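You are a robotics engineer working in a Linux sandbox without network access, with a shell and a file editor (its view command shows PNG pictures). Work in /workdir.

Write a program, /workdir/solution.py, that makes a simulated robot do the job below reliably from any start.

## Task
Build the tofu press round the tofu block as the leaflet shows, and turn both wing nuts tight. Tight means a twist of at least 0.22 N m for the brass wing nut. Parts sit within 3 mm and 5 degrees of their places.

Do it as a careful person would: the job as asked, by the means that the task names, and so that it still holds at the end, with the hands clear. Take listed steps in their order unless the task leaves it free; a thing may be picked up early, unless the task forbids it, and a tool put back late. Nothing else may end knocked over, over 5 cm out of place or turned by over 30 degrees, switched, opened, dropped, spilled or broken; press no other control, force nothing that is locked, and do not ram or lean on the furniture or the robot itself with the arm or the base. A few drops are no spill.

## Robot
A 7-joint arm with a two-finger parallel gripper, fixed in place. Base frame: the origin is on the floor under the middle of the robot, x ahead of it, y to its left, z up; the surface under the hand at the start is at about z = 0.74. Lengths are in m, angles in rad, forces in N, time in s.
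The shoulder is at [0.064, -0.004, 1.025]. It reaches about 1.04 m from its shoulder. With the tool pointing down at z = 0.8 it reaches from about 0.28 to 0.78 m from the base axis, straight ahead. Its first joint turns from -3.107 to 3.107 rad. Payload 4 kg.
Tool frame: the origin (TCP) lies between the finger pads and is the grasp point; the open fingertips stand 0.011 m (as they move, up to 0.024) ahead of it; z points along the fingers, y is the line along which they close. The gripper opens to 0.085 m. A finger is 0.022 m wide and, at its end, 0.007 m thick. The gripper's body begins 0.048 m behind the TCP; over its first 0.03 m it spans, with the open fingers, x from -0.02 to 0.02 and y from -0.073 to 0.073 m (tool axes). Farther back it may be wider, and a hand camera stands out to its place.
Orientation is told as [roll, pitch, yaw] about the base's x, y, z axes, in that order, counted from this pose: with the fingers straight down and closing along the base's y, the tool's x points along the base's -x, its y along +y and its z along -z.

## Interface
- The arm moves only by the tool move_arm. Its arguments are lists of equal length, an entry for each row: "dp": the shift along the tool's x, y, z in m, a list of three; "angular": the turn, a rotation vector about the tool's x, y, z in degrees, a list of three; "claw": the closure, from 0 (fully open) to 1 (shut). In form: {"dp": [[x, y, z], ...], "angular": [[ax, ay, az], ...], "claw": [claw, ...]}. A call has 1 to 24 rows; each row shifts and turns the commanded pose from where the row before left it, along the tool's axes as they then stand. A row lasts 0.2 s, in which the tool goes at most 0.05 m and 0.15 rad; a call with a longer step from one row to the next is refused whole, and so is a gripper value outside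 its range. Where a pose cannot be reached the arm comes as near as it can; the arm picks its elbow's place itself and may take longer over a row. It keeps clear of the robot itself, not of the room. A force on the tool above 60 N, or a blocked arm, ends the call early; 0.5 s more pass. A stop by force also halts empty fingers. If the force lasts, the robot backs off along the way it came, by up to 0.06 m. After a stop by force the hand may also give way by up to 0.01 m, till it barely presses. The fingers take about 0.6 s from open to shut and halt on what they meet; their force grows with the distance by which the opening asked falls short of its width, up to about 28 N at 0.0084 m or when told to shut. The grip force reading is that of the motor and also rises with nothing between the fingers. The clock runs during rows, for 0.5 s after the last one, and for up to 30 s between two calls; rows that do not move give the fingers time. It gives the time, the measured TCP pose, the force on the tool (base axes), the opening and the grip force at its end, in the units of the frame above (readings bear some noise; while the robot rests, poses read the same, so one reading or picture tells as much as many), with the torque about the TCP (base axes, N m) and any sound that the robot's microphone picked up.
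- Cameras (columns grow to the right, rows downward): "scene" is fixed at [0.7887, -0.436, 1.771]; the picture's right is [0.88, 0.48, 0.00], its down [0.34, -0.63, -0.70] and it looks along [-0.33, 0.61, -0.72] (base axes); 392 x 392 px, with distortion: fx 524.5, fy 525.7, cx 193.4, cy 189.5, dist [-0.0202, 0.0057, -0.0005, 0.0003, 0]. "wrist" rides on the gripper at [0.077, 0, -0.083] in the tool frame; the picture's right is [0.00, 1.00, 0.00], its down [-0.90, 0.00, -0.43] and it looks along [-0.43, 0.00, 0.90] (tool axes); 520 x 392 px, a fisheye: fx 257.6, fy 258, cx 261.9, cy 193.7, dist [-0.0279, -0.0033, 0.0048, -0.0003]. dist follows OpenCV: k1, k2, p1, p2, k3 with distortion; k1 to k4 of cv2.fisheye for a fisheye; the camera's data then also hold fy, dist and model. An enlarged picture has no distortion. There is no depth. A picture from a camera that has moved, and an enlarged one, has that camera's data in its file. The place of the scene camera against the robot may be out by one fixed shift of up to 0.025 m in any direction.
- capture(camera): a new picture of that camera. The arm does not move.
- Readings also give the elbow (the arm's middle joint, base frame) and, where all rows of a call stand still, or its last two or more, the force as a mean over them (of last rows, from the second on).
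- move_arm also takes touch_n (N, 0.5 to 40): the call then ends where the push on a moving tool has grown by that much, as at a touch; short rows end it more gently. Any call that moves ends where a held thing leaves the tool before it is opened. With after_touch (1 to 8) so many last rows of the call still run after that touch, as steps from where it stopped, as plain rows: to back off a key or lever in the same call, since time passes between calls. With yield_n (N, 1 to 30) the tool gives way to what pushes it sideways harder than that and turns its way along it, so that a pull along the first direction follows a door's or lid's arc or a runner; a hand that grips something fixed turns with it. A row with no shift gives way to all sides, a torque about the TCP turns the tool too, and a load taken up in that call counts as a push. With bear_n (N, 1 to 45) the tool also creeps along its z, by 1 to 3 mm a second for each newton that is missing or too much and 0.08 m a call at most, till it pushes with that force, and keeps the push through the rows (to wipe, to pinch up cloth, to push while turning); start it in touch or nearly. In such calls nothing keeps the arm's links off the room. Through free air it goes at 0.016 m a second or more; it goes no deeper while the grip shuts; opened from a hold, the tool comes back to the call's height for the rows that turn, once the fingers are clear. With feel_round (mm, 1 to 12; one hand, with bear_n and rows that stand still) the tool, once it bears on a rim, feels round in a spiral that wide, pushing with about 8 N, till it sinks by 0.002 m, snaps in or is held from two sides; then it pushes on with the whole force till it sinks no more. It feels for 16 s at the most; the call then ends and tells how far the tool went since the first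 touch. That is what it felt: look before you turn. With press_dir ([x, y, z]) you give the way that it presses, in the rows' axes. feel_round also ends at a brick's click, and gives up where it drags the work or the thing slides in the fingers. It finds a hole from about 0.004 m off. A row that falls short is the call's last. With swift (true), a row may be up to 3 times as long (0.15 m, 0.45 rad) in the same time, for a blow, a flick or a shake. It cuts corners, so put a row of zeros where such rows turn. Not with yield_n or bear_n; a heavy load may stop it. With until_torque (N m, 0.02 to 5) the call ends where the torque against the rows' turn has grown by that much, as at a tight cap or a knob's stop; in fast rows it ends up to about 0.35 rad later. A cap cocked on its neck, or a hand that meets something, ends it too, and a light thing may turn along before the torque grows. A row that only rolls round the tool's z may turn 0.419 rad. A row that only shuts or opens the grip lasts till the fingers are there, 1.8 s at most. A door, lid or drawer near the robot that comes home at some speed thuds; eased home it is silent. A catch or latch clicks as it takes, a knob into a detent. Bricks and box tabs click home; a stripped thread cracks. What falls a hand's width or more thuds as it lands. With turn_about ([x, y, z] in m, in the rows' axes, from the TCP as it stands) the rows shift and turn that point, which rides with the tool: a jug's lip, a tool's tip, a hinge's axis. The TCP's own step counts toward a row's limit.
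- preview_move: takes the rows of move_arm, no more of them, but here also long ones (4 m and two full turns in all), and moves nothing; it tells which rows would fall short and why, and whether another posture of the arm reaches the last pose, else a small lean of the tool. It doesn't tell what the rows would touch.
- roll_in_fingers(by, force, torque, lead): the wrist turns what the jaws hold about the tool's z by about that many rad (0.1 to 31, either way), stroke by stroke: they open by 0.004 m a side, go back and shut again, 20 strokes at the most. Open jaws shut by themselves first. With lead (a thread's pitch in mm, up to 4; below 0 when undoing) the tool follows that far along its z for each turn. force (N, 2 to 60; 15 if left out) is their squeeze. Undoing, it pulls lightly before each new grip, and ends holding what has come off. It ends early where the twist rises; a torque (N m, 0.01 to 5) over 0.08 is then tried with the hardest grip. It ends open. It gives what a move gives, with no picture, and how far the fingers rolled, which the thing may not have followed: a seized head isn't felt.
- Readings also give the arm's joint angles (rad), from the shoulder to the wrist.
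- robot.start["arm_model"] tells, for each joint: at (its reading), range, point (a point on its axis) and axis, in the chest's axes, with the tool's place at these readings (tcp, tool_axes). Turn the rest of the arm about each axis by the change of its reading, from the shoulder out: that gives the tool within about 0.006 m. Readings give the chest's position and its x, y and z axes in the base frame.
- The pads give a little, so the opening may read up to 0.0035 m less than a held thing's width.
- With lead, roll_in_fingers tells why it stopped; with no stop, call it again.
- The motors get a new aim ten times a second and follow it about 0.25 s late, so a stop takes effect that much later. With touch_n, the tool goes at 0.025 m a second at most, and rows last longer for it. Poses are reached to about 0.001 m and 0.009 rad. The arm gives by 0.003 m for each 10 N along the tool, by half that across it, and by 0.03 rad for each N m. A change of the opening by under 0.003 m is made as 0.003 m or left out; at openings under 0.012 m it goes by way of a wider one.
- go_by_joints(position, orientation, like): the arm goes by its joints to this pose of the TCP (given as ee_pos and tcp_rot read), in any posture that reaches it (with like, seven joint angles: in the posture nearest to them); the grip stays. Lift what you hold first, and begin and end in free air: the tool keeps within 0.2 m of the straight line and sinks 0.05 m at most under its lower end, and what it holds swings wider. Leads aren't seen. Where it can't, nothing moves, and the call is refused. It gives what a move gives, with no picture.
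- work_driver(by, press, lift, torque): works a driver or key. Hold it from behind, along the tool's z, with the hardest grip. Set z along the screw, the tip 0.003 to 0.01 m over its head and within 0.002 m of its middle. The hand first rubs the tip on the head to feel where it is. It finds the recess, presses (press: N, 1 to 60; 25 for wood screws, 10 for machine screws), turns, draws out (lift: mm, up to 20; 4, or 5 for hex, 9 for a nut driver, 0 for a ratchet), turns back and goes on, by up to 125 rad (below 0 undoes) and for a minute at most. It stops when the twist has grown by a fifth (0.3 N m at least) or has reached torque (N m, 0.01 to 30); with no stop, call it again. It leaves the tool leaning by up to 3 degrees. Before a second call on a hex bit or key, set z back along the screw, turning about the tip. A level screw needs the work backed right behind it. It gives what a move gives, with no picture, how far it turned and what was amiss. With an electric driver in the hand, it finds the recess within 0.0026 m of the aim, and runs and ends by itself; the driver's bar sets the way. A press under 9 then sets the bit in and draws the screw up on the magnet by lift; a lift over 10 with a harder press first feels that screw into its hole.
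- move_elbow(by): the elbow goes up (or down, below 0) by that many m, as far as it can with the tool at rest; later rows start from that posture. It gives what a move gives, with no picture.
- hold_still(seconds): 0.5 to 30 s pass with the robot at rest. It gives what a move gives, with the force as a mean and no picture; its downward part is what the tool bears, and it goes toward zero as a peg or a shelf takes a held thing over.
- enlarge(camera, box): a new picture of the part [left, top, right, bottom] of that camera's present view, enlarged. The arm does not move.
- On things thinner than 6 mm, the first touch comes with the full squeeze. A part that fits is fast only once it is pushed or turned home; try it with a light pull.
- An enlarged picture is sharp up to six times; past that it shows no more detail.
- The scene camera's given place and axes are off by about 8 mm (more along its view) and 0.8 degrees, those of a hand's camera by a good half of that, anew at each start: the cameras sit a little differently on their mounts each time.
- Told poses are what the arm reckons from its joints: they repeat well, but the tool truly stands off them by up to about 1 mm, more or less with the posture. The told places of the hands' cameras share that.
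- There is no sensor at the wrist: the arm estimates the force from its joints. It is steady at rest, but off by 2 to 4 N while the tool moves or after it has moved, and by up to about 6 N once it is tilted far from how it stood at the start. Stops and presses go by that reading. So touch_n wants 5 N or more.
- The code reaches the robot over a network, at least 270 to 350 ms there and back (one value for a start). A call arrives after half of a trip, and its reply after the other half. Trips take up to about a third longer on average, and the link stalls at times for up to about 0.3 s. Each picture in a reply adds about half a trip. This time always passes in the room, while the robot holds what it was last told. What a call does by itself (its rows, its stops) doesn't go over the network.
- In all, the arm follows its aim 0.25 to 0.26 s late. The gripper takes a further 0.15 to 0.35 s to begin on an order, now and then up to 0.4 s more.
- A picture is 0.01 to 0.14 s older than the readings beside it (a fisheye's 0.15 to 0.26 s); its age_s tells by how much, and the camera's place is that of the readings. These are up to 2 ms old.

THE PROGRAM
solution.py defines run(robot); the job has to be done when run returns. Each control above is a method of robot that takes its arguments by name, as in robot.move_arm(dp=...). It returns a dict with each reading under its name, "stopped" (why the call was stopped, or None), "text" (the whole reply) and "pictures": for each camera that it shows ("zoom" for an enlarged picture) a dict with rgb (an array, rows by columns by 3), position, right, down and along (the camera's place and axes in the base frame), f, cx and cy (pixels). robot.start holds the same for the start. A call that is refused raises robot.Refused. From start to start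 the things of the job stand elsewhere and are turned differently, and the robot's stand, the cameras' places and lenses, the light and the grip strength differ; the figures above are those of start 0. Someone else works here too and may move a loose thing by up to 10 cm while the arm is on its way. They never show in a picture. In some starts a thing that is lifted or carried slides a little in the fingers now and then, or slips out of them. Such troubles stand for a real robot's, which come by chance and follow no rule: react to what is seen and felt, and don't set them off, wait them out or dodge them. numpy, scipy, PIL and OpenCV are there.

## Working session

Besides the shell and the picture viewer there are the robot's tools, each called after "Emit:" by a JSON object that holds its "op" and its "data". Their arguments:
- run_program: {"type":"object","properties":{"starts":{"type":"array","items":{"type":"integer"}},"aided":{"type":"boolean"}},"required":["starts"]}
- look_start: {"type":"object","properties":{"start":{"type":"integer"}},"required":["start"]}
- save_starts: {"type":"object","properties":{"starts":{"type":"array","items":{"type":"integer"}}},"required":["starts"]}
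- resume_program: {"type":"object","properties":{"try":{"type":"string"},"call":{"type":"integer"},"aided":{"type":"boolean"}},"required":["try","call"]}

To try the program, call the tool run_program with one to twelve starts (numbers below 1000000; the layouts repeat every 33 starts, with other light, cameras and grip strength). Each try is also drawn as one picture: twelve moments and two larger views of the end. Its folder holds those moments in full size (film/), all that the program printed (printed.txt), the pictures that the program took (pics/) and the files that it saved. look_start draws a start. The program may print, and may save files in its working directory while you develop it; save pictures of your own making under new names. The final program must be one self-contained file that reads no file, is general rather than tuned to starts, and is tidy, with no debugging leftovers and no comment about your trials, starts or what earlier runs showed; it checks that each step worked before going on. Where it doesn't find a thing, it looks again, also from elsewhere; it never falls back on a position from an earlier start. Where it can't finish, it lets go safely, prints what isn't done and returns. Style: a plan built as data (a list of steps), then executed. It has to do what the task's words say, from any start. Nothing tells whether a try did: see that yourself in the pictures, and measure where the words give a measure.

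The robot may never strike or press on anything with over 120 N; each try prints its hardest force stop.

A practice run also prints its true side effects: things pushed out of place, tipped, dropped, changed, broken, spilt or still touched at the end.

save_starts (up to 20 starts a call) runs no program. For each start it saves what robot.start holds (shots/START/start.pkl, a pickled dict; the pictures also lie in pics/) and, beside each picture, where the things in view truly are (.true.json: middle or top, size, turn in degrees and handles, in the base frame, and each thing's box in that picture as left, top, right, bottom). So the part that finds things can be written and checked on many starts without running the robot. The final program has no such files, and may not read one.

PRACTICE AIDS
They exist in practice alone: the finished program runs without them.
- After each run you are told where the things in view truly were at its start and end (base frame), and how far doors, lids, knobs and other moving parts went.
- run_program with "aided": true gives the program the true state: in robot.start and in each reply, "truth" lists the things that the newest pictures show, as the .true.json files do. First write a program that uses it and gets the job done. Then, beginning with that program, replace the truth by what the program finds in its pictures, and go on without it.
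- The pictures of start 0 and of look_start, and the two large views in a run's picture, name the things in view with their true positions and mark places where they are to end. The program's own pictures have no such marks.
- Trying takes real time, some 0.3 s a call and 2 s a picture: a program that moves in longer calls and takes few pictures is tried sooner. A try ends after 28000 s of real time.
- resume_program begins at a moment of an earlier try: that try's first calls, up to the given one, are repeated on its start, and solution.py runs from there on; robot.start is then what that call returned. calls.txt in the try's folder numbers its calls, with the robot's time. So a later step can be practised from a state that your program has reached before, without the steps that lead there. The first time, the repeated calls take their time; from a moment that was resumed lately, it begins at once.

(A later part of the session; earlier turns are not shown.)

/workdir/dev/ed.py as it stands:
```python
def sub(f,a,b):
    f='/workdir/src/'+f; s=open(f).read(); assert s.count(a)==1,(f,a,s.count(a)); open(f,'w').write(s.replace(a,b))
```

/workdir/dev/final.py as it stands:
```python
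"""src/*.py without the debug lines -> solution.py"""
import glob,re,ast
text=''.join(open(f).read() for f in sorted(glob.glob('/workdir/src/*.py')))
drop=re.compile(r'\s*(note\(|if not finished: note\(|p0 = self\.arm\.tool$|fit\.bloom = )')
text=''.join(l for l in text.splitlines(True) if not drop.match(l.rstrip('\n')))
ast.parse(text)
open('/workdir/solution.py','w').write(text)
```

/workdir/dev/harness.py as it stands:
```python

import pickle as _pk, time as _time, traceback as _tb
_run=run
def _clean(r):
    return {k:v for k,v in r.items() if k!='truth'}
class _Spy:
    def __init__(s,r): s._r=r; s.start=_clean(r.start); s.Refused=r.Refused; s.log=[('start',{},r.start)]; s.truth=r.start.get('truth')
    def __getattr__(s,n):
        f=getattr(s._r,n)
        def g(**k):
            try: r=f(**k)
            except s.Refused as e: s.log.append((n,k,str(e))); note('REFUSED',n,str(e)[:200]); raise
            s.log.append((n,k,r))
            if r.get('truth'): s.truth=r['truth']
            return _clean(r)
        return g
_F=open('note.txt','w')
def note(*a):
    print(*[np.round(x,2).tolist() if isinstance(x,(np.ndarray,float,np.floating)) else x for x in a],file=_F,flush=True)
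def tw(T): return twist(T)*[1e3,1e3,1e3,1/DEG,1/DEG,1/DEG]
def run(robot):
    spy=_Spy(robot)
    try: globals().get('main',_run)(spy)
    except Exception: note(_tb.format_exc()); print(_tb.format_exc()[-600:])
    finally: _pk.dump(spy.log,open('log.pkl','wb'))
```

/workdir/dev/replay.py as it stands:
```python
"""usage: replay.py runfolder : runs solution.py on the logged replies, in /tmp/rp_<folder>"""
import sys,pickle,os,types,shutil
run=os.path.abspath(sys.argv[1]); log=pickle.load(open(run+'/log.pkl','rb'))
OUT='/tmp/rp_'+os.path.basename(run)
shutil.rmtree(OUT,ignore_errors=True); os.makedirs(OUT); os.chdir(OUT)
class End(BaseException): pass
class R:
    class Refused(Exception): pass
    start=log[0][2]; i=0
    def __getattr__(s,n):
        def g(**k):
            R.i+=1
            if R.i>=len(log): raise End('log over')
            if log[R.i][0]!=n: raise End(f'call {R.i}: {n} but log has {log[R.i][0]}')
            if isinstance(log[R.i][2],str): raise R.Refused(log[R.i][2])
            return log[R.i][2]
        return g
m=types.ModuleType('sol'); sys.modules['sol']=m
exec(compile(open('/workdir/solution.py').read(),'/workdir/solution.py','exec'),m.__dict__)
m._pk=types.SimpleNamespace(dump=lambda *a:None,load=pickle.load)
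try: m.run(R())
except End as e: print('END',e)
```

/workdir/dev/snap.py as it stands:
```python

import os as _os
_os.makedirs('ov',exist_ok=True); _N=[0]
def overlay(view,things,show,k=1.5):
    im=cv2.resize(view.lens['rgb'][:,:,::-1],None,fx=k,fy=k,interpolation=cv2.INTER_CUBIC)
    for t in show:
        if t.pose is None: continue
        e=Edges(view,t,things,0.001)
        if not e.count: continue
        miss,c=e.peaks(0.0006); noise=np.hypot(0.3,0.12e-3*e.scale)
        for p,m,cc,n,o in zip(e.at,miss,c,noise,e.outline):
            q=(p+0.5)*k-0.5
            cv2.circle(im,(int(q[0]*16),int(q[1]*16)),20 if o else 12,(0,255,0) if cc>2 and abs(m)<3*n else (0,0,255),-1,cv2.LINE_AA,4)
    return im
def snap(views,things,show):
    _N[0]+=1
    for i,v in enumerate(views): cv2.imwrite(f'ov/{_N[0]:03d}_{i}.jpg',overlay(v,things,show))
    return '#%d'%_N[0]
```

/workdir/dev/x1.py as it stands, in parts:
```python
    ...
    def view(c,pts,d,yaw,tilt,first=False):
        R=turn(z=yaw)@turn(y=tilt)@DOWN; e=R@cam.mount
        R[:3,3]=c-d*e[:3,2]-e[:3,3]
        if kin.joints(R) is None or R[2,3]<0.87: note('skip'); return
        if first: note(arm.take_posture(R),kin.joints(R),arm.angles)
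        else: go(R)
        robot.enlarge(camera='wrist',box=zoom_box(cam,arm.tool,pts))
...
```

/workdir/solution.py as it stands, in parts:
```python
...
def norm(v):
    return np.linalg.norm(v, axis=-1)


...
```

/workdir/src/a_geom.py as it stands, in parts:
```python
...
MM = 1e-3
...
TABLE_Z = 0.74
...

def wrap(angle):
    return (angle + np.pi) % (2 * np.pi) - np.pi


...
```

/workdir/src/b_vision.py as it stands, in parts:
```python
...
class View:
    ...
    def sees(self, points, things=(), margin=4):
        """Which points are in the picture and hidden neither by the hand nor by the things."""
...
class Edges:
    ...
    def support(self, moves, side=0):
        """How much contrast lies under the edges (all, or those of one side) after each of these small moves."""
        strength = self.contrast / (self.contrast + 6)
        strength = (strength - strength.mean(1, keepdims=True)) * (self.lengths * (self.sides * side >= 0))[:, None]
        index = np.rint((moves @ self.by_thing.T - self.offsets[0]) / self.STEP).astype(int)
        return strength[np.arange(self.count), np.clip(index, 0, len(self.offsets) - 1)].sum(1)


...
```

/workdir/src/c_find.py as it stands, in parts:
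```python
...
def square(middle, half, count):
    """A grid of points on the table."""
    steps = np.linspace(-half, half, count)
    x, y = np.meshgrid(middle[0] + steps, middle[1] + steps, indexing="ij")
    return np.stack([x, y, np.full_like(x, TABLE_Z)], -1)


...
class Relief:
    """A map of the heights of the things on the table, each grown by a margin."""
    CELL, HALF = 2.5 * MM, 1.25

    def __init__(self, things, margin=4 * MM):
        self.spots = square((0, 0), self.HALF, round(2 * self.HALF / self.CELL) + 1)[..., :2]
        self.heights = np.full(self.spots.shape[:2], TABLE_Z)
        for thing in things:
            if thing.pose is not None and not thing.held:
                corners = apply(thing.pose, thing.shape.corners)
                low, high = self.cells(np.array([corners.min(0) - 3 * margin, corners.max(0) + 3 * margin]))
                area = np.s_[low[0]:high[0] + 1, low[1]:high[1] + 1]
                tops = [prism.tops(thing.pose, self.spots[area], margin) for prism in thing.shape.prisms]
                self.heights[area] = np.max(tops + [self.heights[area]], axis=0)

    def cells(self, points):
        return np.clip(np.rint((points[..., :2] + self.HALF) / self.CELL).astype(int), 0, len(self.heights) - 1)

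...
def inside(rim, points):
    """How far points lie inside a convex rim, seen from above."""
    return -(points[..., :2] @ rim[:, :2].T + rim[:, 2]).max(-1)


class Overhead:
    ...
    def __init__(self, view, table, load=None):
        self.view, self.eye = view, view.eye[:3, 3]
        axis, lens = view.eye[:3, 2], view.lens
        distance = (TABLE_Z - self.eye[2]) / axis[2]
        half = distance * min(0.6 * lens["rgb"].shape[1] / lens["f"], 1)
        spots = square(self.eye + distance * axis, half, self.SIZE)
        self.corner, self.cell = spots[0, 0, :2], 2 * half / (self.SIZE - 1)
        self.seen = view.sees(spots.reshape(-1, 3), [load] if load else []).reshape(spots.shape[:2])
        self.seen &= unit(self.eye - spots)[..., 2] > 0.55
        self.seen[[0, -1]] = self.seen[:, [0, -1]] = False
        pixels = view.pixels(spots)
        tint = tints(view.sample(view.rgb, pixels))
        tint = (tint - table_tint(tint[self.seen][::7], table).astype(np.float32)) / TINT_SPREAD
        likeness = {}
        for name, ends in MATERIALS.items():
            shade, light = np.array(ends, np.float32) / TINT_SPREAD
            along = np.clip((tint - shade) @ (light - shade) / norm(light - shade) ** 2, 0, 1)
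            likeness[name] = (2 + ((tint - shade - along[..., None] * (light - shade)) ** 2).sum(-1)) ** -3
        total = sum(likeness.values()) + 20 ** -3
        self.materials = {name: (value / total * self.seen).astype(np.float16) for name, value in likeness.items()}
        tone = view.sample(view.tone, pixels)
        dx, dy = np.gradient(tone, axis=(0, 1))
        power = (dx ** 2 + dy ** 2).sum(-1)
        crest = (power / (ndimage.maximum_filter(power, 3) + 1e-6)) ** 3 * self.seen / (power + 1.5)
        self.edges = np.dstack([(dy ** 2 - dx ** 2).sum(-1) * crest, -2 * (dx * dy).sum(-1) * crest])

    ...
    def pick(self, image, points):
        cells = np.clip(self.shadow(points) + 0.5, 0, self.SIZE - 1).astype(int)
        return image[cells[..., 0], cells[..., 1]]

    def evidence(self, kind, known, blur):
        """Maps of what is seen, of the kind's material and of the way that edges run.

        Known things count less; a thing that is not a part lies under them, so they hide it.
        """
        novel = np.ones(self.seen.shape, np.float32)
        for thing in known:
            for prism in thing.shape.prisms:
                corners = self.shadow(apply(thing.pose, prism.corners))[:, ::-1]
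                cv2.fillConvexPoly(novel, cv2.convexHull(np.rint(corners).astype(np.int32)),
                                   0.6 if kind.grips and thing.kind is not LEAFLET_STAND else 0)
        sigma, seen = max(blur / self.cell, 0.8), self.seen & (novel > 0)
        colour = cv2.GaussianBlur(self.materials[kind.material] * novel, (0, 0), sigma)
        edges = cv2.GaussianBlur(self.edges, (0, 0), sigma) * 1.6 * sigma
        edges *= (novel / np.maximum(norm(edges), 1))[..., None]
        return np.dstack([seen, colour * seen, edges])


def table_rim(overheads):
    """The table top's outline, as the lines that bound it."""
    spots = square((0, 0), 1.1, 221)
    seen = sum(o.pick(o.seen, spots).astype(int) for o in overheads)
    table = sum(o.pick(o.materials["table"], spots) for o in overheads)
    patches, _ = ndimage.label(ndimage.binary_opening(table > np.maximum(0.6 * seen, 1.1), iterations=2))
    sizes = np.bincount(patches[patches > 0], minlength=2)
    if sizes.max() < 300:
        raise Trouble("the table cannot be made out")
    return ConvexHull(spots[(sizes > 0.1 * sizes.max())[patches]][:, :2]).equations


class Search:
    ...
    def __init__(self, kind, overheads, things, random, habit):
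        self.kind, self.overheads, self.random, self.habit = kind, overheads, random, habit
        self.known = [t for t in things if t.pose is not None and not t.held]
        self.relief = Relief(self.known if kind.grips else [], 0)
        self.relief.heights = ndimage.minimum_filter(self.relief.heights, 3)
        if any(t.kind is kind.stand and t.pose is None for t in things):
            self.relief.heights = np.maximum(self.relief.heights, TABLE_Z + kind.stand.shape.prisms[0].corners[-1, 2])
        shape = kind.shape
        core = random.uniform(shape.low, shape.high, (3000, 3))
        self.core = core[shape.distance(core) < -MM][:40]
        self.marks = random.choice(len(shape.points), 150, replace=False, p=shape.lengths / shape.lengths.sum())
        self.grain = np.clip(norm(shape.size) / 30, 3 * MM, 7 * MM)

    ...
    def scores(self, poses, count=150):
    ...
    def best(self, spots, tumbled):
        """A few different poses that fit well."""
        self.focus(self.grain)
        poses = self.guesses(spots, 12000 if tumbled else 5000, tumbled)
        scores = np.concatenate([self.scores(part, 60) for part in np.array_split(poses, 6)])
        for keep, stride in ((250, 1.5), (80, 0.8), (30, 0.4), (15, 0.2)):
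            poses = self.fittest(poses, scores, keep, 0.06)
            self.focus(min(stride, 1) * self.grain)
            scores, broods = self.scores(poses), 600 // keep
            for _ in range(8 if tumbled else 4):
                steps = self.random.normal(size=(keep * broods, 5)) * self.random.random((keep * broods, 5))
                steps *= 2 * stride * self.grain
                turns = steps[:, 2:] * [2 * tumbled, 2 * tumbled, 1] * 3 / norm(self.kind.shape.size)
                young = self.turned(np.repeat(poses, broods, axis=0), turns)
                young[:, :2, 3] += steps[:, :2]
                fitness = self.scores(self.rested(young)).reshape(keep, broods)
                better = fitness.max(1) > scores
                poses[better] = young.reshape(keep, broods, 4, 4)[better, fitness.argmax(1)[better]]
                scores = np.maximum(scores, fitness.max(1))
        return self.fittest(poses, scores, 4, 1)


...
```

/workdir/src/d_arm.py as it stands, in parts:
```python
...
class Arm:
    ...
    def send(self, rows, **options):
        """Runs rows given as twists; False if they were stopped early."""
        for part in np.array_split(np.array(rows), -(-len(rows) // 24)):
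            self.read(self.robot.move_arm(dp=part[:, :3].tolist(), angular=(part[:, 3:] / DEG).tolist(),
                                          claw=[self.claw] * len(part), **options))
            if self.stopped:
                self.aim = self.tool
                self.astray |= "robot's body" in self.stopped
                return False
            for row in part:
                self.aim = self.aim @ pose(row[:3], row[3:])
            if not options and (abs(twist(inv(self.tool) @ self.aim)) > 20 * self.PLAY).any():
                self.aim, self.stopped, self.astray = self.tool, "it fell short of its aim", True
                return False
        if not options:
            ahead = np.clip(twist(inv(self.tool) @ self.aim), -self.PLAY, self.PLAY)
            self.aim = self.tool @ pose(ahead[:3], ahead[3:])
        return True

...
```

```bash
cd /workdir && cp -r src src_bak_066 && grep -n -E "\.rgb|\.materials|\.spots|\.edges|\.maps|\.heights|Overhead\(|inside\(|\.support\(|\.tone" src/*.py dev/snap.py dev/state.py dev/harness.py | grep -v "^src/a_geom" ; cat dev/ed.py; python3 -c "import numpy; print(numpy.__version__)"
```

```text
src/b_vision.py:58:        self.rgb = cv2.GaussianBlur(picture["rgb"].astype(np.float32), (0, 0), 0.6)
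src/b_vision.py:59:        self.tone = 40 * np.log(self.rgb + 40)
src/b_vision.py:127:        profile = view.sample(view.tone, grid).mean(2)
src/b_vision.py:171:    nudge(thing, moves[np.argmax(sum(e.support(moves) for e in edges))])
src/b_vision.py:237:        near, far = (sum(e.support(moves, side) for e in edges) for side in (-1, 1))
src/c_find.py:46:        self.spots = square((0, 0), self.HALF, round(2 * self.HALF / self.CELL) + 1)[..., :2]
src/c_find.py:47:        self.heights = np.full(self.spots.shape[:2], TABLE_Z)
src/c_find.py:53:                tops = [prism.tops(thing.pose, self.spots[area], margin) for prism in thing.shape.prisms]
src/c_find.py:54:                self.heights[area] = np.max(tops + [self.heights[area]], axis=0)
src/c_find.py:57:        return np.clip(np.rint((points[..., :2] + self.HALF) / self.CELL).astype(int), 0, len(self.heights) - 1)
src/c_find.py:61:        return self.heights[cells[..., 0], cells[..., 1]]
src/c_find.py:68:        spots = self.spots[::4, ::4]
src/c_find.py:69:        room = ndimage.distance_transform_edt(self.heights[::4, ::4] <= TABLE_Z) * 4 * self.CELL
src/c_find.py:70:        usable = (abs(norm(spots - middle) - 0.48) < 0.14) & (inside(rim, spots) > 0) & (room > 0.035)
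src/c_find.py:71:        room = np.clip(np.minimum(room, inside(rim, spots) + 0.05), 0.01, 0.13)
src/c_find.py:80:def inside(rim, points):
src/c_find.py:100:        tint = tints(view.sample(view.rgb, pixels))
src/c_find.py:108:        self.materials = {name: (value / total * self.seen).astype(np.float16) for name, value in likeness.items()}
src/c_find.py:109:        tone = view.sample(view.tone, pixels)
src/c_find.py:113:        self.edges = np.dstack([(dy ** 2 - dx ** 2).sum(-1) * crest, -2 * (dx * dy).sum(-1) * crest])
src/c_find.py:136:        colour = cv2.GaussianBlur(self.materials[kind.material] * novel, (0, 0), sigma)
src/c_find.py:137:        edges = cv2.GaussianBlur(self.edges, (0, 0), sigma) * 1.6 * sigma
src/c_find.py:146:    table = sum(o.pick(o.materials["table"], spots) for o in overheads)
src/c_find.py:161:        self.relief.heights = ndimage.minimum_filter(self.relief.heights, 3)
src/c_find.py:163:            self.relief.heights = np.maximum(self.relief.heights, TABLE_Z + kind.stand.shape.prisms[0].corners[-1, 2])
src/c_find.py:171:        self.maps = [o.evidence(self.kind, self.known, blur) for o in self.overheads]
src/c_find.py:183:        for overhead, maps in zip(self.overheads, self.maps):
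src/c_find.py:201:        seen, colour = sum(o.pick(maps, seeds)[:, :2] for o, maps in zip(self.overheads, self.maps)).T
src/e_bench.py:203:        self.tint = self.spots = self.rim = None
src/e_bench.py:233:        overheads = [Overhead(view, self.tint) for view in views if things]
src/e_bench.py:248:        samples = tints(view.sample(view.rgb, view.pixels(middle[view.sees(middle)])))
src/e_bench.py:251:        self.spots = spots[inside(table_rim([Overhead(view, self.tint) for view in views]), spots) > 0]
src/e_bench.py:254:        locate(self.bed, [Overhead(view, self.tint) for view in views], self.things, self.spots, self.random)
src/e_bench.py:255:        self.find([t for t in self.things if t.kind is LEAFLET_STAND], views, self.spots)
src/e_bench.py:258:        self.find(self.missing(), views + wide, self.spots)
src/e_bench.py:330:        views, near = wide + close, self.spots[norm(self.spots[:, :2] - spot[:2]) < 0.26]
src/e_bench.py:360:            overheads = [Overhead(view, self.tint) for view in views]
src/e_bench.py:363:                    locate(thing, overheads, self.things, self.spots[norm(self.spots[:, :2]) < 0.9], self.random, True)
src/f_plan.py:47:        self.spots = list(self.relief.free_spots(self.kin.shoulder[:2], bench.rim, bench.where(part)[:3, 3]))
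src/f_plan.py:85:        for spot, toll in self.spots:
src/f_plan.py:95:        for (spot, toll), yaw in itertools.product(self.spots, np.arange(12) * 30 * DEG):
src/f_plan.py:115:            blocked += 2 * (inside(self.rim, part.middle + 0.04 * way) < min(0, inside(self.rim, part.middle)))
dev/state.py:8:    __import__("pickle").dump(dict(things=[(t.pose,t.seat and t.seat.name,t.tight) for t in b.things],error=b.camera.error,rim=b.rim,tint=b.tint,spots=b.spots.astype('f4'),claw=b.arm.claw,start=b._start if hasattr(b,'_start') else b.robot.start),open(f'st/{n}.pkl','wb'))
dev/state.py:15:    b.camera.error,b.rim,b.tint,b.spots,b.arm.claw,b.surveys=st['error'],st['rim'],st['tint'],st['spots'].astype(float),st['claw'],1
def sub(f,a,b):
    f='/workdir/src/'+f; s=open(f).read(); assert s.count(a)==1,(f,a,s.count(a)); open(f,'w').write(s.replace(a,b))
2.3.5
```

```bash
cd /workdir && cat src/f_plan.py
```

```text
# ---------------------------------------------------------------- choosing grips

ROOM, LITTLE_ROOM = 9 * MM, 4 * MM
HOVER = 0.06
MOST_TIP = 3 * DEG
SKEWS = (5, -5, 10, -10, 16, -16)


def gap(opening, tool, things):
    """The least distance between the hand and the things, which are given as (shape, pose)."""
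    body, least = hand(opening), np.inf
    for shape, T in things:
        least = min(least, shape.distance(apply(inv(T) @ tool, body.points)).min(),
                    body.distance(apply(inv(tool) @ T, shape.points)).min())
    return least


@dataclass
class Move:
    """How to take a part (a grip, the tool's pose on it, the fingers' room), and where to: a target or a rest."""
    part: Thing
    grip: Grip
    approach: np.ndarray
    room: float
    to: np.ndarray
    final: bool
    cost: float


def way_out(tool):
    """The direction nearest to straight up in which the fingers slide along what they hold."""
    return unit(UP - tool[2, 1] * tool[:3, 1])


class Planner:
    """Finds grips that take a part to its place, by way of the table where no single grip does."""

    def __init__(self, bench, part):
        self.kin, self.rim, self.barred, self.width = bench.kin, bench.rim, bench.barred, bench.width
        self.part, self.kind = part, part.kind
        others = [t for t in bench.things if t is not part]
        self.relief, self.bare_relief = Relief(others), Relief(others, 1.5 * MM)
        self.surroundings = [Relief([t for t in others if not t.seat and t is not bench.bed], margin)
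                             for margin in (3 * MM, 7 * MM, 12 * MM)]
        self.spots = list(self.relief.free_spots(self.kin.shoulder[:2], bench.rim, bench.where(part)[:3, 3]))

    def effort(self, tools):
        """How awkward poses are for the arm; infinite where they, or the way up, are out of reach."""
        q = self.kin.joints(tools)
        effort = (q[..., 6] / 2.6) ** 4 + (q[..., 4] / 1.5) ** 2 + (q[..., 5] / 1.9) ** 6 + (0.3 / q[..., 3]) ** 2
        effort += (self.kin.overswing(tools) / 0.15) ** 4
        above = lifted(tools, HOVER + 0.02)
        swerve = norm((self.kin.within_reach(above) - above)[..., :2, 3])
        free = np.isfinite(effort) & (swerve < 0.025) & self.kin.reaches(self.kin.within_reach(lifted(tools, 0.16)))
        return np.where(free, effort + swerve / 0.02, np.inf)

    def efforts(self, T, tools, corners):
        """The effort of each of the tool's poses on the part at T, if it keeps the hand over the table."""
        up = T[2] @ tools
        possible = (up[:, 2] < -np.cos(62 * DEG)) & (abs(up[:, 1]) < np.sin(42 * DEG))
        lowest = np.einsum("nij,nj->ni", corners[possible], up[possible, :3]).min(1, initial=0.1)
        possible[possible] = lowest + up[possible, 3] > TABLE_Z + 1.2 * MM
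        efforts = np.full(len(tools), np.inf)
        efforts[possible] = self.effort(T @ tools[possible]) + (4 * up[:, 1] ** 2 + 8 * (1 + up[:, 2]) ** 3)[possible]
        return efforts

    def crowding(self, tools, opening):
        """A toll on poses at the press that bring the hand near the things round about it."""
        points = spread(tools, hand(opening).points)
        return sum(toll * ~relief.clears(points) for relief, toll in zip(self.surroundings, (30, 6, 2)))

    def room(self, tool, width):
        """How far the fingers can stand off a thing of that width on each side; zero if they do not fit."""
        for room, relief in ((ROOM, self.relief), (LITTLE_ROOM, self.bare_relief)):
            points = apply(tool, hand(width + 2 * room).points)
            if (relief.clears(points) and relief.clears(points + 0.03 * way_out(tool))
                    and self.bare_relief.clears(apply(tool, hand(width).points))):
                return room
        return 0.0

    def placements(self):
        rests = [*self.kind.rests] + [rest @ HALF_TURN for rest in self.kind.rests if abs(rest[2, 2]) < 0.5]
        for spot, toll in self.spots:
            for rest, yaw in itertools.product(rests, np.arange(12) * 30 * DEG):
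                T = self.kind.resting(rest, *spot, yaw)
                points = apply(T, self.kind.shape.points[::3])
                if all(self.relief.clears(points + [*side, 0]) for side in circle(0, 0, 0.012, 4)):
                    yield T, toll + 3

    def parking(self, tool):
        """A pose of the tool, turned about the upright, that sets the held part down in a free place."""
        options = []
        for (spot, toll), yaw in itertools.product(self.spots, np.arange(12) * 30 * DEG):
            turned = turn(z=yaw) @ tool
            points = apply(turned @ self.part.pose, self.part.shape.points)
            lowest = min(points[:, 2].min(), apply(turned, hand(self.width).corners)[:, 2].min())
            offset = np.r_[spot - points[:, :2].mean(0), TABLE_Z + MM - lowest]
            if self.relief.clears(points + offset) and self.room(shift(*offset) @ turned, self.width) == ROOM:
                options.append((self.effort(shift(*offset) @ turned) + toll, shift(*offset) @ turned))
        effort, best = min(options, key=lambda option: option[0], default=(np.inf, None))
        if effort == np.inf:
            raise Trouble(f"there is no room to put the {self.part.name} down")
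        return best

    def stroke(self, random):
        """Start and end of a level stroke of the shut fingertips that pushes or draws the part into the open."""
        part, options = self.part, []
        points, top = apply(part.pose, part.shape.points), Relief([part], 0)
        for angle in np.arange(16) * np.pi / 8:
            way = np.array([np.cos(angle), np.sin(angle), 0])
            ahead = points + np.array([0.01, 0.025, 0.045])[:, None, None] * way
            blocked = np.clip(self.bare_relief.under(ahead) - ahead[..., 2], 0, 0.02).mean() / (0.5 * MM)
            blocked += 2 * (inside(self.rim, part.middle + 0.04 * way) < min(0, inside(self.rim, part.middle)))
            line = part.middle - np.arange(0, 0.12, MM)[:, None] * way
            edge = line[max(np.flatnonzero(top.under(line) > TABLE_Z), default=0)]
            heights = np.arange(points[:, 2].min() + 3 * MM, top.under(edge + 2 * MM * way) - 3 * MM, 4 * MM)
            starts = [(np.r_[(edge - 0.016 * way)[:2], z], 0.05, 30 * (z - heights[0])) for z in heights]
            starts.append((np.r_[part.middle[:2], top.under(part.middle) - 3 * MM], 0.035, 1.5))
            for (tips, length, cost), roll in itertools.product(starts, np.arange(4) * np.pi / 2):
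                start = shift(*tips) @ turn(z=angle + roll) @ DOWN @ shift(z=-fingertip(0))
                tools = np.array([shift(*way * length * t) @ start for t in np.linspace(0, 1, 5)])
                if tips[2] > TABLE_Z + 2 * MM and self.bare_relief.clears(spread(tools, hand(0).points)).all():
                    options.append((blocked + cost + self.effort(tools).max() / 3 + random.random(), start, tools[-1]))
        cost, *stroke = min(options, key=lambda option: option[0], default=(np.inf,))
        if cost == np.inf:
            raise Lost(part, "can be neither gripped nor pushed")
        return stroke

    def first_move(self, targets, entry, direct=True):
        """The move that the part needs next; unless `direct`, it goes to the table first."""
        return (direct and self.search(targets, entry, [], self.kind.fitting, True, ())
                or self.search(targets, entry, list(self.placements()), self.kind.handling, direct, SKEWS))

    def squared(self):
        """The pose that a wing nut would have if it had not rolled or tipped, with its wing tips where they are."""
        T = self.part.pose
        up = max(np.vstack([np.eye(3)[1:], -np.eye(3)[1:]]) @ T[:3, :3].T, key=lambda axis: axis[2])
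        tips = apply(T, WING_TIPS)
        square = shift(*tips) @ turn(*unit(np.cross(up, UP)) * np.arccos(min(up[2], 1))) @ shift(*-tips) @ T
        floor = apply(T, NUT.points)[:, 2].min()
        return lifted(square, (floor if floor > TABLE_Z + 2 * MM else TABLE_Z) - apply(square, NUT.points)[:, 2].min())

    def approaches(self, grips, skews):
        """For each grip the effort, the tool's pose on the part and the fingers' room; askew if need be."""
        tries = [(0, grips.tools)] + [(abs(skew), np.array([g.askew(skew * DEG) for g in grips.all])) for skew in skews]
        if self.kind is WING_NUT:
            tries[1:1] = [(1 + mm, inv(self.part.pose) @ lifted(self.squared(), mm * MM) @ grips.tools)
                          for mm in (0, 1.5)]
        best, tools, rooms = np.full(len(grips.all), np.inf), grips.tools.copy(), np.zeros(len(grips.all))
        for toll, tried in tries:
            efforts = self.efforts(self.part.pose, tried, grips.corners) + toll
            for n in np.flatnonzero(efforts < best):
                room = self.room(self.part.pose @ tried[n], grips.all[n].width)
                if room and efforts[n] + 4 * (room < ROOM) < best[n] and (self.part, grips.all[n]) not in self.barred:
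                    best[n], tools[n], rooms[n] = efforts[n] + 4 * (room < ROOM), tried[n], room
        return best, tools, rooms

    def search(self, targets, entry, placements, grips, direct, skews):
        """The first move of the cheapest chain of moves; room for the hand at a placement is checked as needed."""
        openings, approaches, rooms = self.approaches(grips, skews)
        if openings.min() == np.inf:
            return None
        tolls = np.array([toll for _, toll in placements])
        efforts = np.array([self.efforts(T, grips.tools, grips.corners) for T, _ in placements])
        endings = np.full((len(targets), len(grips.all)), np.inf)
        for ending, target in zip(endings, targets):
            T, tools = lifted(target, entry), self.kind.fitting.tools
            ending[:len(tools)] = np.minimum(self.effort(T @ tools),
                                             self.effort(self.kin.tipped(T, T[:3, 3], MOST_TIP) @ tools) + 12)
            ending[:len(tools)] += self.crowding(target @ tools, self.kind.grips[0].width + 6 * MM)
        checked = set()
        while True:
            values, stops = [grips.costs + endings.min(0)], []
            for _ in range(5 if placements else 0):
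                onward = efforts + (tolls + (efforts + values[-1]).min(1))[:, None]
                stops.append(onward.argmin(0))
                values.append(grips.costs + onward.min(0))
            totals = np.array(values) + openings
            if not direct:
                totals[0] = np.inf
            if totals.min() == np.inf:
                return None
            depth, first = np.unravel_index(totals.argmin(), totals.shape)
            chain, n = [], first
            for level in reversed(range(depth)):
                chain.append(stops[level][n])
                n = np.argmin(efforts[chain[-1]] + values[level])
            if checked.issuperset(chain):
                goal = placements[chain[0]][0] if depth else targets[endings[:, first].argmin()]
                return Move(self.part, grips.all[first], approaches[first], rooms[first], goal, not depth, totals.min())
            for k in set(chain) - checked:
                checked.add(k)
                for n in np.flatnonzero(np.isfinite(efforts[k])):
                    if self.room(placements[k][0] @ grips.tools[n], grips.all[n].width) < ROOM:
                        efforts[k, n] = np.inf
```

```bash
cd /workdir/dev && python3 - <<'EOF'
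from ed import sub
sub('b_vision.py','''        self.rgb = cv2.GaussianBlur(picture["rgb"].astype(np.float32), (0, 0), 0.6)
        self.tone = 40 * np.log(self.rgb + 40)

''','''        self.tone = 40 * np.log(self.rgb + 40)

    @property
    def rgb(self):
        return cv2.GaussianBlur(self.lens["rgb"].astype(np.float32), (0, 0), 0.6)

''')
sub('b_vision.py','''        index = np.rint((moves @ self.by_thing.T - self.offsets[0]) / self.STEP).astype(int)
        return strength[np.arange(self.count), np.clip(index, 0, len(self.offsets) - 1)].sum(1)
''','''        sums = []
        for batch in batches(moves, 300):
            index = np.rint((batch @ self.by_thing.T - self.offsets[0]) / self.STEP).astype(int)
            sums.append(strength[np.arange(self.count), np.clip(index, 0, len(self.offsets) - 1)].sum(1))
        return np.concatenate(sums)
''')
sub('a_geom.py','''def wrap(angle):''','''def batches(rows, most):
    """The rows in about equal parts, none longer than `most`."""
    return np.array_split(rows, -(-len(rows) // most))


def wrap(angle):''')
sub('d_arm.py','for part in np.array_split(np.array(rows), -(-len(rows) // 24)):','for part in batches(np.array(rows), 24):')
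sub('c_find.py','''    CELL, HALF = 2.5 * MM, 1.25

    def __init__(self, things, margin=4 * MM):
        self.spots = square((0, 0), self.HALF, round(2 * self.HALF / self.CELL) + 1)[..., :2]
        self.heights = np.full(self.spots.shape[:2], TABLE_Z)
''','''    CELL, HALF = 2.5 * MM, 1.25
    STEPS = np.linspace(-HALF, HALF, round(2 * HALF / CELL) + 1)

    def __init__(self, things, margin=4 * MM):
        self.heights = np.full((len(self.STEPS), len(self.STEPS)), TABLE_Z)
''')
sub('c_find.py','self.spots[area], margin)','self.spots(area), margin)')
sub('c_find.py','''    def cells(self, points):
        return np.clip(np.rint((points[..., :2] + self.HALF)''','''    def spots(self, area):
        return np.stack(np.meshgrid(self.STEPS[area[0]], self.STEPS[area[1]], indexing="ij"), -1)

    def cells(self, points):
        return np.clip(np.rint((points[..., :2] + self.HALF)''')
sub('c_find.py','spots = self.spots[::4, ::4]','spots = self.spots(np.s_[::4, ::4])')
sub('c_find.py','''    return -(points[..., :2] @ rim[:, :2].T + rim[:, 2]).max(-1)''','''    return -functools.reduce(np.maximum, (points[..., :2] @ line[:2] + line[2] for line in rim))''')
sub('c_find.py','''        self.seen = view.sees(spots.reshape(-1, 3), [load] if load else []).reshape(spots.shape[:2])
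''','''        seen = [view.sees(batch, [load] if load else []) for batch in batches(spots.reshape(-1, 3), 20000)]
        self.seen = np.concatenate(seen).reshape(spots.shape[:2])
''')
sub('c_find.py','''        self.materials = {name: (value / total * self.seen).astype(np.float16) for name, value in likeness.items()}
''','''        self.shares = {name: np.uint8(255 * value / total * self.seen + 0.5) for name, value in likeness.items()}
''')
sub('c_find.py','''        self.edges = np.dstack([(dy ** 2 - dx ** 2).sum(-1) * crest, -2 * (dx * dy).sum(-1) * crest])

''','''        self.edges = np.float16(np.dstack([(dy ** 2 - dx ** 2).sum(-1) * crest, -2 * (dx * dy).sum(-1) * crest]))

    def material(self, name):
        """A map of how likely each cell is to show a material."""
        return self.shares[name] / np.float32(255)

''')
sub('c_find.py','return image[cells[..., 0], cells[..., 1]]','return np.float32(image[cells[..., 0], cells[..., 1]])')
sub('c_find.py','self.materials[kind.material] * novel','self.material(kind.material) * novel')
sub('c_find.py','cv2.GaussianBlur(self.edges, (0, 0), sigma)','cv2.GaussianBlur(np.float32(self.edges), (0, 0), sigma)')
sub('c_find.py','return np.dstack([seen, colour * seen, edges])','return np.float16(np.dstack([seen, colour * seen, edges]))')
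sub('c_find.py','''    seen = sum(o.pick(o.seen, spots).astype(int) for o in overheads)
    table = sum(o.pick(o.materials["table"], spots) for o in overheads)''','''    seen = sum(o.pick(o.seen, spots) for o in overheads)
    table = sum(o.pick(o.material("table"), spots) for o in overheads)''')
sub('c_find.py','''        self.maps = [o.evidence(self.kind, self.known, blur) for o in self.overheads]
''','''        self.maps.clear()
        self.maps += [o.evidence(self.kind, self.known, blur) for o in self.overheads]
''')
sub('c_find.py','''        self.known = [t for t in things if t.pose is not None and not t.held]
''','''        self.known, self.maps = [t for t in things if t.pose is not None and not t.held], []
''')
sub('c_find.py','for part in np.array_split(poses, 6)])','for batch in batches(poses, 800)])')
sub('c_find.py','[self.scores(part, 60) for batch','[self.scores(batch, 60) for batch')
EOF
cd /workdir && grep -n "\.pick(" src/*.py | grep -v c_find; python3 dev/final.py && awk 'length>120' solution.py | wc -l && python3 dev/replay.py solution.py runs/066_start8594 trace | tee /tmp/rep_v3.txt | grep -v '^pre locate'
```

```text
0
numpy+cv2                    rss   43  hwm   43  cpu 0.1
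imported                     rss   95  hwm   97  cpu 0.7
pre table_rim                rss  193  hwm  193  cpu 2.4 traced 65 peak 90
table_rim                    rss  194  hwm  194  cpu 2.4 traced 65 peak 69
locate press bed             rss  217  hwm  241  cpu 6.5 traced 67 peak 125
locate leaflet               rss  226  hwm  259  cpu 9.9 traced 68 peak 127
before round                 rss  226  hwm  259  cpu 9.9 traced 26 peak 68
viewpoints                   rss  226  hwm  259  cpu 10.0 traced 26 peak 46
pre calibrate                rss  226  hwm  259  cpu 10.1 traced 60 peak 63
calibrate                    rss  227  hwm  259  cpu 12.6 traced 60 peak 96
locate tofu                  rss  299  hwm  326  cpu 18.6 traced 136 peak 202
locate drain board           rss  298  hwm  332  cpu 21.2 traced 136 peak 202
locate cross bar             rss  301  hwm  332  cpu 25.7 traced 136 peak 202
locate lid                   rss  300  hwm  332  cpu 29.4 traced 136 peak 202
locate long board            rss  298  hwm  332  cpu 33.5 traced 136 peak 202
locate long board            rss  298  hwm  332  cpu 37.6 traced 136 peak 202
locate short board           rss  297  hwm  332  cpu 41.6 traced 136 peak 202
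locate short board           rss  297  hwm  332  cpu 45.7 traced 136 peak 202
locate wing nut              rss  298  hwm  332  cpu 49.1 traced 136 peak 202
locate wing nut              rss  298  hwm  332  cpu 52.0 traced 136 peak 202
locate rack                  rss  300  hwm  332  cpu 58.5 traced 136 peak 202
locate dish                  rss  300  hwm  332  cpu 64.7 traced 136 peak 202
surveyed                     rss  226  hwm  332  cpu 73.5 traced 1 peak 136
POSE press bed ([0.39373, 0.12769, 0.80422], 8.94)
POSE leaflet ([0.78139, 0.06949, 0.87301], -96.274)
POSE tofu ([0.36351, -0.08148, 0.76475], -95.807)
POSE drain board ([0.59714, -0.30024, 0.74611], -61.244)
POSE cross bar ([0.57515, 0.08269, 0.74733], -68.722)
POSE lid ([0.30395, -0.24409, 0.75423], 28.444)
POSE long board ([0.54634, 0.39594, 0.78055], -65.701)
POSE long board ([0.50123, 0.37543, 0.77984], 114.366)
POSE short board ([0.40985, 0.33381, 0.77639], -65.635)
POSE short board ([0.45528, 0.35445, 0.77604], -65.894)
POSE wing nut ([0.29699, 0.34834, 0.74917], 114.149)
POSE wing nut ([0.65763, 0.39003, 0.74884], -123.194)
POSE rack ([0.47717, 0.36465, 0.74917], -65.439)
POSE dish ([0.36473, -0.0818, 0.7462], -92.197)
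```

```bash
cd /workdir && python3 dev/final.py && md5sum solution.py && diff dev/solution_v2.py solution.py | grep -c '^[<>]'; grep -n -E "note\(|open\(|truth|pickle" solution.py; ps -p $(cat /tmp/mem.pid) -o pid,etime,cmd
for r in 066_start6933 066_start8262 066_start9257; do
 python3 dev/replay.py dev/solution_v2.py runs/$r > /tmp/a.txt & python3 dev/replay.py solution.py runs/$r > /tmp/b.txt; wait $!
 echo $r; grep surveyed /tmp/a.txt /tmp/b.txt
 python3 - <<'EOF'
import re,numpy as np
def rd(f):
    out=[]
    for l in open(f):
        m=re.match(r'POSE (.*?) (\(.*|None)$',l.strip())
        if m: out.append((m[1],eval(m[2])))
    return out
a,b=rd('/tmp/a.txt'),rd('/tmp/b.txt')
print(' missing',[n for n,p in a if p is None],[n for n,p in b if p is None])
print(' mm apart',{n:round(min(np.linalg.norm(np.subtract(p[0],q[0])) for m,q in b if m==n and q)*1000,2) for n,p in a if p and any(m==n and q for m,q in b)})
EOF
done
```

```text
c52f3022cbeac0b2af750cad4a998f4b  solution.py
62
  PID     ELAPSED CMD
29104       12:15 /bin/bash /tmp/mem.sh
066_start6933
/tmp/a.txt:surveyed                     rss  330  hwm  503  cpu 77.7
/tmp/b.txt:surveyed                     rss  294  hwm  334  cpu 70.7
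 missing [] []
 mm apart {'press bed': np.float64(0.0), 'leaflet': np.float64(2.69), 'tofu': np.float64(0.0), 'drain board': np.float64(0.01), 'cross bar': np.float64(0.0), 'lid': np.float64(0.02), 'long board': np.float64(0.0), 'short board': np.float64(0.0), 'wing nut': np.float64(0.02), 'rack': np.float64(0.01), 'dish': np.float64(0.02)}
066_start8262
/tmp/a.txt:surveyed                     rss  339  hwm  500  cpu 67.5
/tmp/b.txt:surveyed                     rss  255  hwm  330  cpu 61.2
 missing [] []
 mm apart {'press bed': np.float64(0.0), 'leaflet': np.float64(0.07), 'tofu': np.float64(0.01), 'drain board': np.float64(0.0), 'cross bar': np.float64(0.0), 'lid': np.float64(0.0), 'long board': np.float64(0.0), 'short board': np.float64(0.01), 'wing nut': np.float64(0.01), 'rack': np.float64(0.01), 'dish': np.float64(0.03)}
066_start9257
/tmp/a.txt:surveyed                     rss  334  hwm  498  cpu 69.0
/tmp/b.txt:surveyed                     rss  292  hwm  332  cpu 61.6
 missing [] []
 mm apart {'press bed': np.float64(0.02), 'leaflet': np.float64(0.17), 'tofu': np.float64(0.08), 'drain board': np.float64(0.01), 'cross bar': np.float64(0.01), 'lid': np.float64(0.01), 'long board': np.float64(0.01), 'short board': np.float64(0.04), 'wing nut': np.float64(0.03), 'rack': np.float64(0.01), 'dish': np.float64(1.4)}
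```

```bash
cd /workdir && cp solution.py dev/solution_v3.py && python3 -c "print([n%33 for n in (8594,9903,10242,10577,10908)],[n%33 for n in (6933,8262,9257,9588)])" && : > /tmp/mem.log
```

```text
[14, 3, 12, 17, 18] [3, 12, 17, 18]
```

Emit:
{"op": "run_program", "data": {"starts": [8594,9903,10242,10577,10908]}}

```text
start 8594: the program ran to its end; ended at 2691 s after 1289 calls; force stops 0; side effects: none; picture: runs/068_start8594/film.png
truly, at the start (base frame, m): steel press bed middle [0.393, 0.127, 0.805], turned 9.0 degrees; slatted drain board middle [0.596, -0.302, 0.747], turned 119.0 degrees; firm tofu block middle [0.363, -0.083, 0.765], turned -95.0 degrees; long side board middle [0.5, 0.374, 0.78], turned -66.0 degrees; long side board middle [0.546, 0.395, 0.78], turned -66.0 degrees; short end board middle [0.409, 0.333, 0.776], turned -66.0 degrees; short end board middle [0.455, 0.353, 0.776], turned -66.0 degrees; press lid middle [0.303, -0.245, 0.755], turned -152.0 degrees; dark cross bar middle [0.575, 0.081, 0.747], turned 111.0 degrees; brass wing nut middle [0.658, 0.388, 0.749], turned -126.0 degrees; brass wing nut middle [0.296, 0.346, 0.749], turned 115.0 degrees; board rack middle [0.478, 0.364, 0.749], turned -66.0 degrees
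truly, at the end (base frame, m): steel press bed middle [0.393, 0.127, 0.805], turned 9.0 degrees; firm tofu block middle [0.391, 0.127, 0.792], turned 9.0 degrees; long side board middle [0.388, 0.163, 0.788], turned -172.0 degrees; long side board middle [0.399, 0.092, 0.788], turned -172.0 degrees; short end board middle [0.447, 0.135, 0.792], turned -81.0 degrees; short end board middle [0.34, 0.119, 0.792], turned -81.0 degrees; press lid middle [0.395, 0.127, 0.828], turned -171.0 degrees; dark cross bar middle [0.393, 0.128, 0.851], turned -172.0 degrees; brass wing nut middle [0.48, 0.14, 0.87], turned 28.0 degrees; brass wing nut middle [0.306, 0.114, 0.87], turned 58.0 degrees; board rack middle [0.478, 0.364, 0.749], turned -66.0 degrees; blue tofu dish middle [0.363, -0.083, 0.745], turned -92.0 degrees
While fitting the drain board: the drain board slipped out of the fingers.
While fitting the second long board: the long board slipped out of the fingers.
While fitting the second long board: the long board slipped out of the fingers.
While fitting the lid: the lid slipped out of the fingers.
While fitting the cross bar: the cross bar slipped out of the fingers.
A wing nut is down on the bar with a twist of 0.91 N m.
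A wing nut is down on the bar with a twist of 0.73 N m.
The press is built and both wing nuts are tight.

start 9903: the program ran to its end; ended at 2304 s after 1058 calls; force stops 0; side effects: none; picture: runs/068_start9903/film.png
truly, at the start (base frame, m): steel press bed middle [0.446, 0.227, 0.805], turned -2.0 degrees; slatted drain board middle [0.477, -0.12, 0.747], turned -148.0 degrees; firm tofu block middle [0.46, 0.048, 0.765], turned -95.0 degrees; long side board middle [0.534, 0.419, 0.78], turned -77.0 degrees; long side board middle [0.583, 0.43, 0.78], turned -77.0 degrees; short end board middle [0.437, 0.398, 0.776], turned -77.0 degrees; short end board middle [0.485, 0.408, 0.776], turned -77.0 degrees; press lid middle [0.742, -0.002, 0.755], turned -108.0 degrees; dark cross bar middle [0.618, 0.15, 0.747], turned 88.0 degrees; brass wing nut middle [0.32, 0.121, 0.749], turned -44.0 degrees; brass wing nut middle [0.372, 0.366, 0.749], turned 79.0 degrees; blue tofu dish middle [0.46, 0.048, 0.745], turned -92.0 degrees
truly, at the end (base frame, m): steel press bed middle [0.446, 0.227, 0.805], turned -2.0 degrees; long side board middle [0.447, 0.263, 0.788], turned 178.0 degrees; long side board middle [0.444, 0.191, 0.788], turned 178.0 degrees; short end board middle [0.5, 0.225, 0.792], turned -92.0 degrees; short end board middle [0.391, 0.228, 0.792], turned -92.0 degrees; press lid middle [0.445, 0.227, 0.828], turned -2.0 degrees; dark cross bar middle [0.445, 0.228, 0.851], turned -2.0 degrees; brass wing nut middle [0.358, 0.23, 0.87], turned -133.0 degrees; brass wing nut middle [0.534, 0.224, 0.87], turned 47.0 degrees; board rack middle [0.51, 0.414, 0.749], turned -77.0 degrees; blue tofu dish middle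 [0.46, 0.048, 0.745], turned -92.0 degrees; leaflet middle [0.759, 0.309, 0.873], turned -90.0 degrees
A wing nut is down on the bar with a twist of 0.82 N m.
A wing nut is down on the bar with a twist of 0.71 N m.
The press is built and both wing nuts are tight.

start 10242: the program ran to its end; ended at 1968 s after 943 calls; force stops 0; side effects: none; picture: runs/068_start10242/film.png
truly, at the start (base frame, m): steel press bed middle [0.562, 0.083, 0.805], turned -32.0 degrees; slatted drain board middle [0.533, -0.181, 0.747], turned -171.0 degrees; firm tofu block middle [0.359, -0.248, 0.765], turned -88.0 degrees; long side board middle [0.499, 0.323, 0.78], turned -97.0 degrees; long side board middle [0.549, 0.317, 0.78], turned -97.0 degrees; short end board middle [0.4, 0.335, 0.776], turned -97.0 degrees; short end board middle [0.449, 0.329, 0.776], turned -97.0 degrees; press lid middle [0.582, -0.341, 0.755], turned 101.0 degrees; dark cross bar middle [0.677, -0.227, 0.747], turned -82.0 degrees; brass wing nut middle [0.31, 0.275, 0.749], turned -174.0 degrees; brass wing nut middle [0.337, 0.493, 0.749], turned -104.0 degrees; board rack middle [0.474, 0.326, 0.749], turned -97.0 degrees
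truly, at the end (base frame, m): steel press bed middle [0.562, 0.083, 0.805], turned -32.0 degrees; long side board middle [0.543, 0.052, 0.788], turned 148.0 degrees; long side board middle [0.582, 0.113, 0.788], turned 147.0 degrees; short end board middle [0.517, 0.112, 0.792], turned -122.0 degrees; short end board middle [0.608, 0.054, 0.792], turned -122.0 degrees; press lid middle [0.562, 0.084, 0.828], turned 148.0 degrees; dark cross bar middle [0.562, 0.082, 0.851], turned -33.0 degrees; brass wing nut middle [0.637, 0.036, 0.87], turned 15.0 degrees; brass wing nut middle [0.488, 0.13, 0.87], turned 47.0 degrees; board rack middle [0.474, 0.326, 0.749], turned -97.0 degrees; leaflet middle [0.823, 0.115, 0.873], turned -98.0 degrees
A wing nut is down on the bar with a twist of 0.80 N m.
A wing nut is down on the bar with a twist of 0.79 N m.
The press is built and both wing nuts are tight.

start 10577: the program ran to its end; ended at 2116 s after 1020 calls; force stops 0; side effects: none; picture: runs/068_start10577/film.png
truly, at the start (base frame, m): steel press bed middle [0.515, 0.165, 0.805], turned 27.0 degrees; slatted drain board middle [0.62, -0.012, 0.747], turned -132.0 degrees; firm tofu block middle [0.448, -0.145, 0.765], turned -94.0 degrees; long side board middle [0.521, 0.364, 0.78], turned -88.0 degrees; long side board middle [0.571, 0.365, 0.78], turned -88.0 degrees; short end board middle [0.421, 0.361, 0.776], turned -88.0 degrees; short end board middle [0.471, 0.362, 0.776], turned -88.0 degrees; press lid middle [0.45, -0.314, 0.755], turned 163.0 degrees; dark cross bar middle [0.644, -0.21, 0.747], turned 78.0 degrees; brass wing nut middle [0.3, 0.309, 0.749], turned 147.0 degrees; brass wing nut middle [0.625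, 0.36, 0.749], turned 105.0 degrees; board rack middle [0.496, 0.363, 0.749], turned -88.0 degrees
truly, at the end (base frame, m): steel press bed middle [0.515, 0.165, 0.805], turned 26.0 degrees; long side board middle [0.5, 0.198, 0.788], turned -154.0 degrees; long side board middle [0.532, 0.133, 0.788], turned -154.0 degrees; short end board middle [0.564, 0.189, 0.792], turned 116.0 degrees; short end board middle [0.467, 0.142, 0.792], turned 116.0 degrees; press lid middle [0.516, 0.166, 0.828], turned -154.0 degrees; dark cross bar middle [0.515, 0.166, 0.851], turned -154.0 degrees; brass wing nut middle [0.594, 0.204, 0.87], turned 43.0 degrees; brass wing nut middle [0.436, 0.126, 0.87], turned 42.0 degrees; leaflet middle [0.845, 0.086, 0.873], turned -90.0 degrees; board rack middle [0.495, 0.363, 0.749], turned -88.0 degrees; blue tofu dish middle [0.448, -0.145, 0.745], turned -91.0 degrees
While fitting the first long board: the long board slipped out of the fingers.
A wing nut is down on the bar with a twist of 0.79 N m.
A wing nut is down on the bar with a twist of 0.76 N m.
The press is built and both wing nuts are tight.

start 10908: the program ran to its end; ended at 2454 s after 1135 calls; force stops 0; side effects: none; picture: runs/068_start10908/film.png
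truly, at the start (base frame, m): steel press bed middle [0.45, 0.106, 0.805], turned 101.0 degrees; slatted drain board middle [0.446, -0.062, 0.747], turned -165.0 degrees; firm tofu block middle [0.36, -0.231, 0.765], turned -102.0 degrees; long side board middle [0.636, 0.312, 0.78], turned -87.0 degrees; long side board middle [0.686, 0.315, 0.78], turned -87.0 degrees; short end board middle [0.536, 0.308, 0.776], turned -87.0 degrees; short end board middle [0.586, 0.31, 0.776], turned -87.0 degrees; press lid middle [0.518, -0.307, 0.755], turned -60.0 degrees; dark cross bar middle [0.563, -0.075, 0.747], turned 91.0 degrees; brass wing nut middle [0.352, 0.283, 0.749], turned 115.0 degrees; brass wing nut middle [0.484, 0.459, 0.749], turned -161.0 degrees; board rack middle [0.611, 0.311, 0.749], turned -87.0 degrees
truly, at the end (base frame, m): steel press bed middle [0.45, 0.106, 0.805], turned 101.0 degrees; long side board middle [0.485, 0.113, 0.788], turned -79.0 degrees; long side board middle [0.415, 0.099, 0.788], turned -79.0 degrees; short end board middle [0.461, 0.053, 0.792], turned -169.0 degrees; short end board middle [0.439, 0.159, 0.792], turned -169.0 degrees; press lid middle [0.45, 0.107, 0.828], turned 101.0 degrees; dark cross bar middle [0.45, 0.106, 0.851], turned -79.0 degrees; brass wing nut middle [0.466, 0.02, 0.87], turned 32.0 degrees; brass wing nut middle [0.434, 0.193, 0.87], turned 59.0 degrees; board rack middle [0.611, 0.311, 0.749], turned -87.0 degrees
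While fitting the drain board: the drain board is not where it was.
The drain board does not sit right yet.
A wing nut is down on the bar with a twist of 0.78 N m.
A wing nut is down on the bar with a twist of 0.70 N m.
The press is built and both wing nuts are tight.
```

```bash
cd /workdir && md5sum solution.py dev/solution_v3.py && ls runs | tail -6 && python3 -c "print([n%33 for n in (11239,11571,11902,12234,12565,12896,13227,13558,13891,14222)])" && ps -p $(cat /tmp/mem.pid) -o pid,etime,cmd && : > /tmp/mem.log
```

```text
c52f3022cbeac0b2af750cad4a998f4b  solution.py
c52f3022cbeac0b2af750cad4a998f4b  dev/solution_v3.py
066_start9588
068_start10242
068_start10577
068_start10908
068_start8594
068_start9903
[19, 21, 22, 24, 25, 26, 27, 28, 31, 32]
  PID     ELAPSED CMD
29104    01:04:14 /bin/bash /tmp/mem.sh
```

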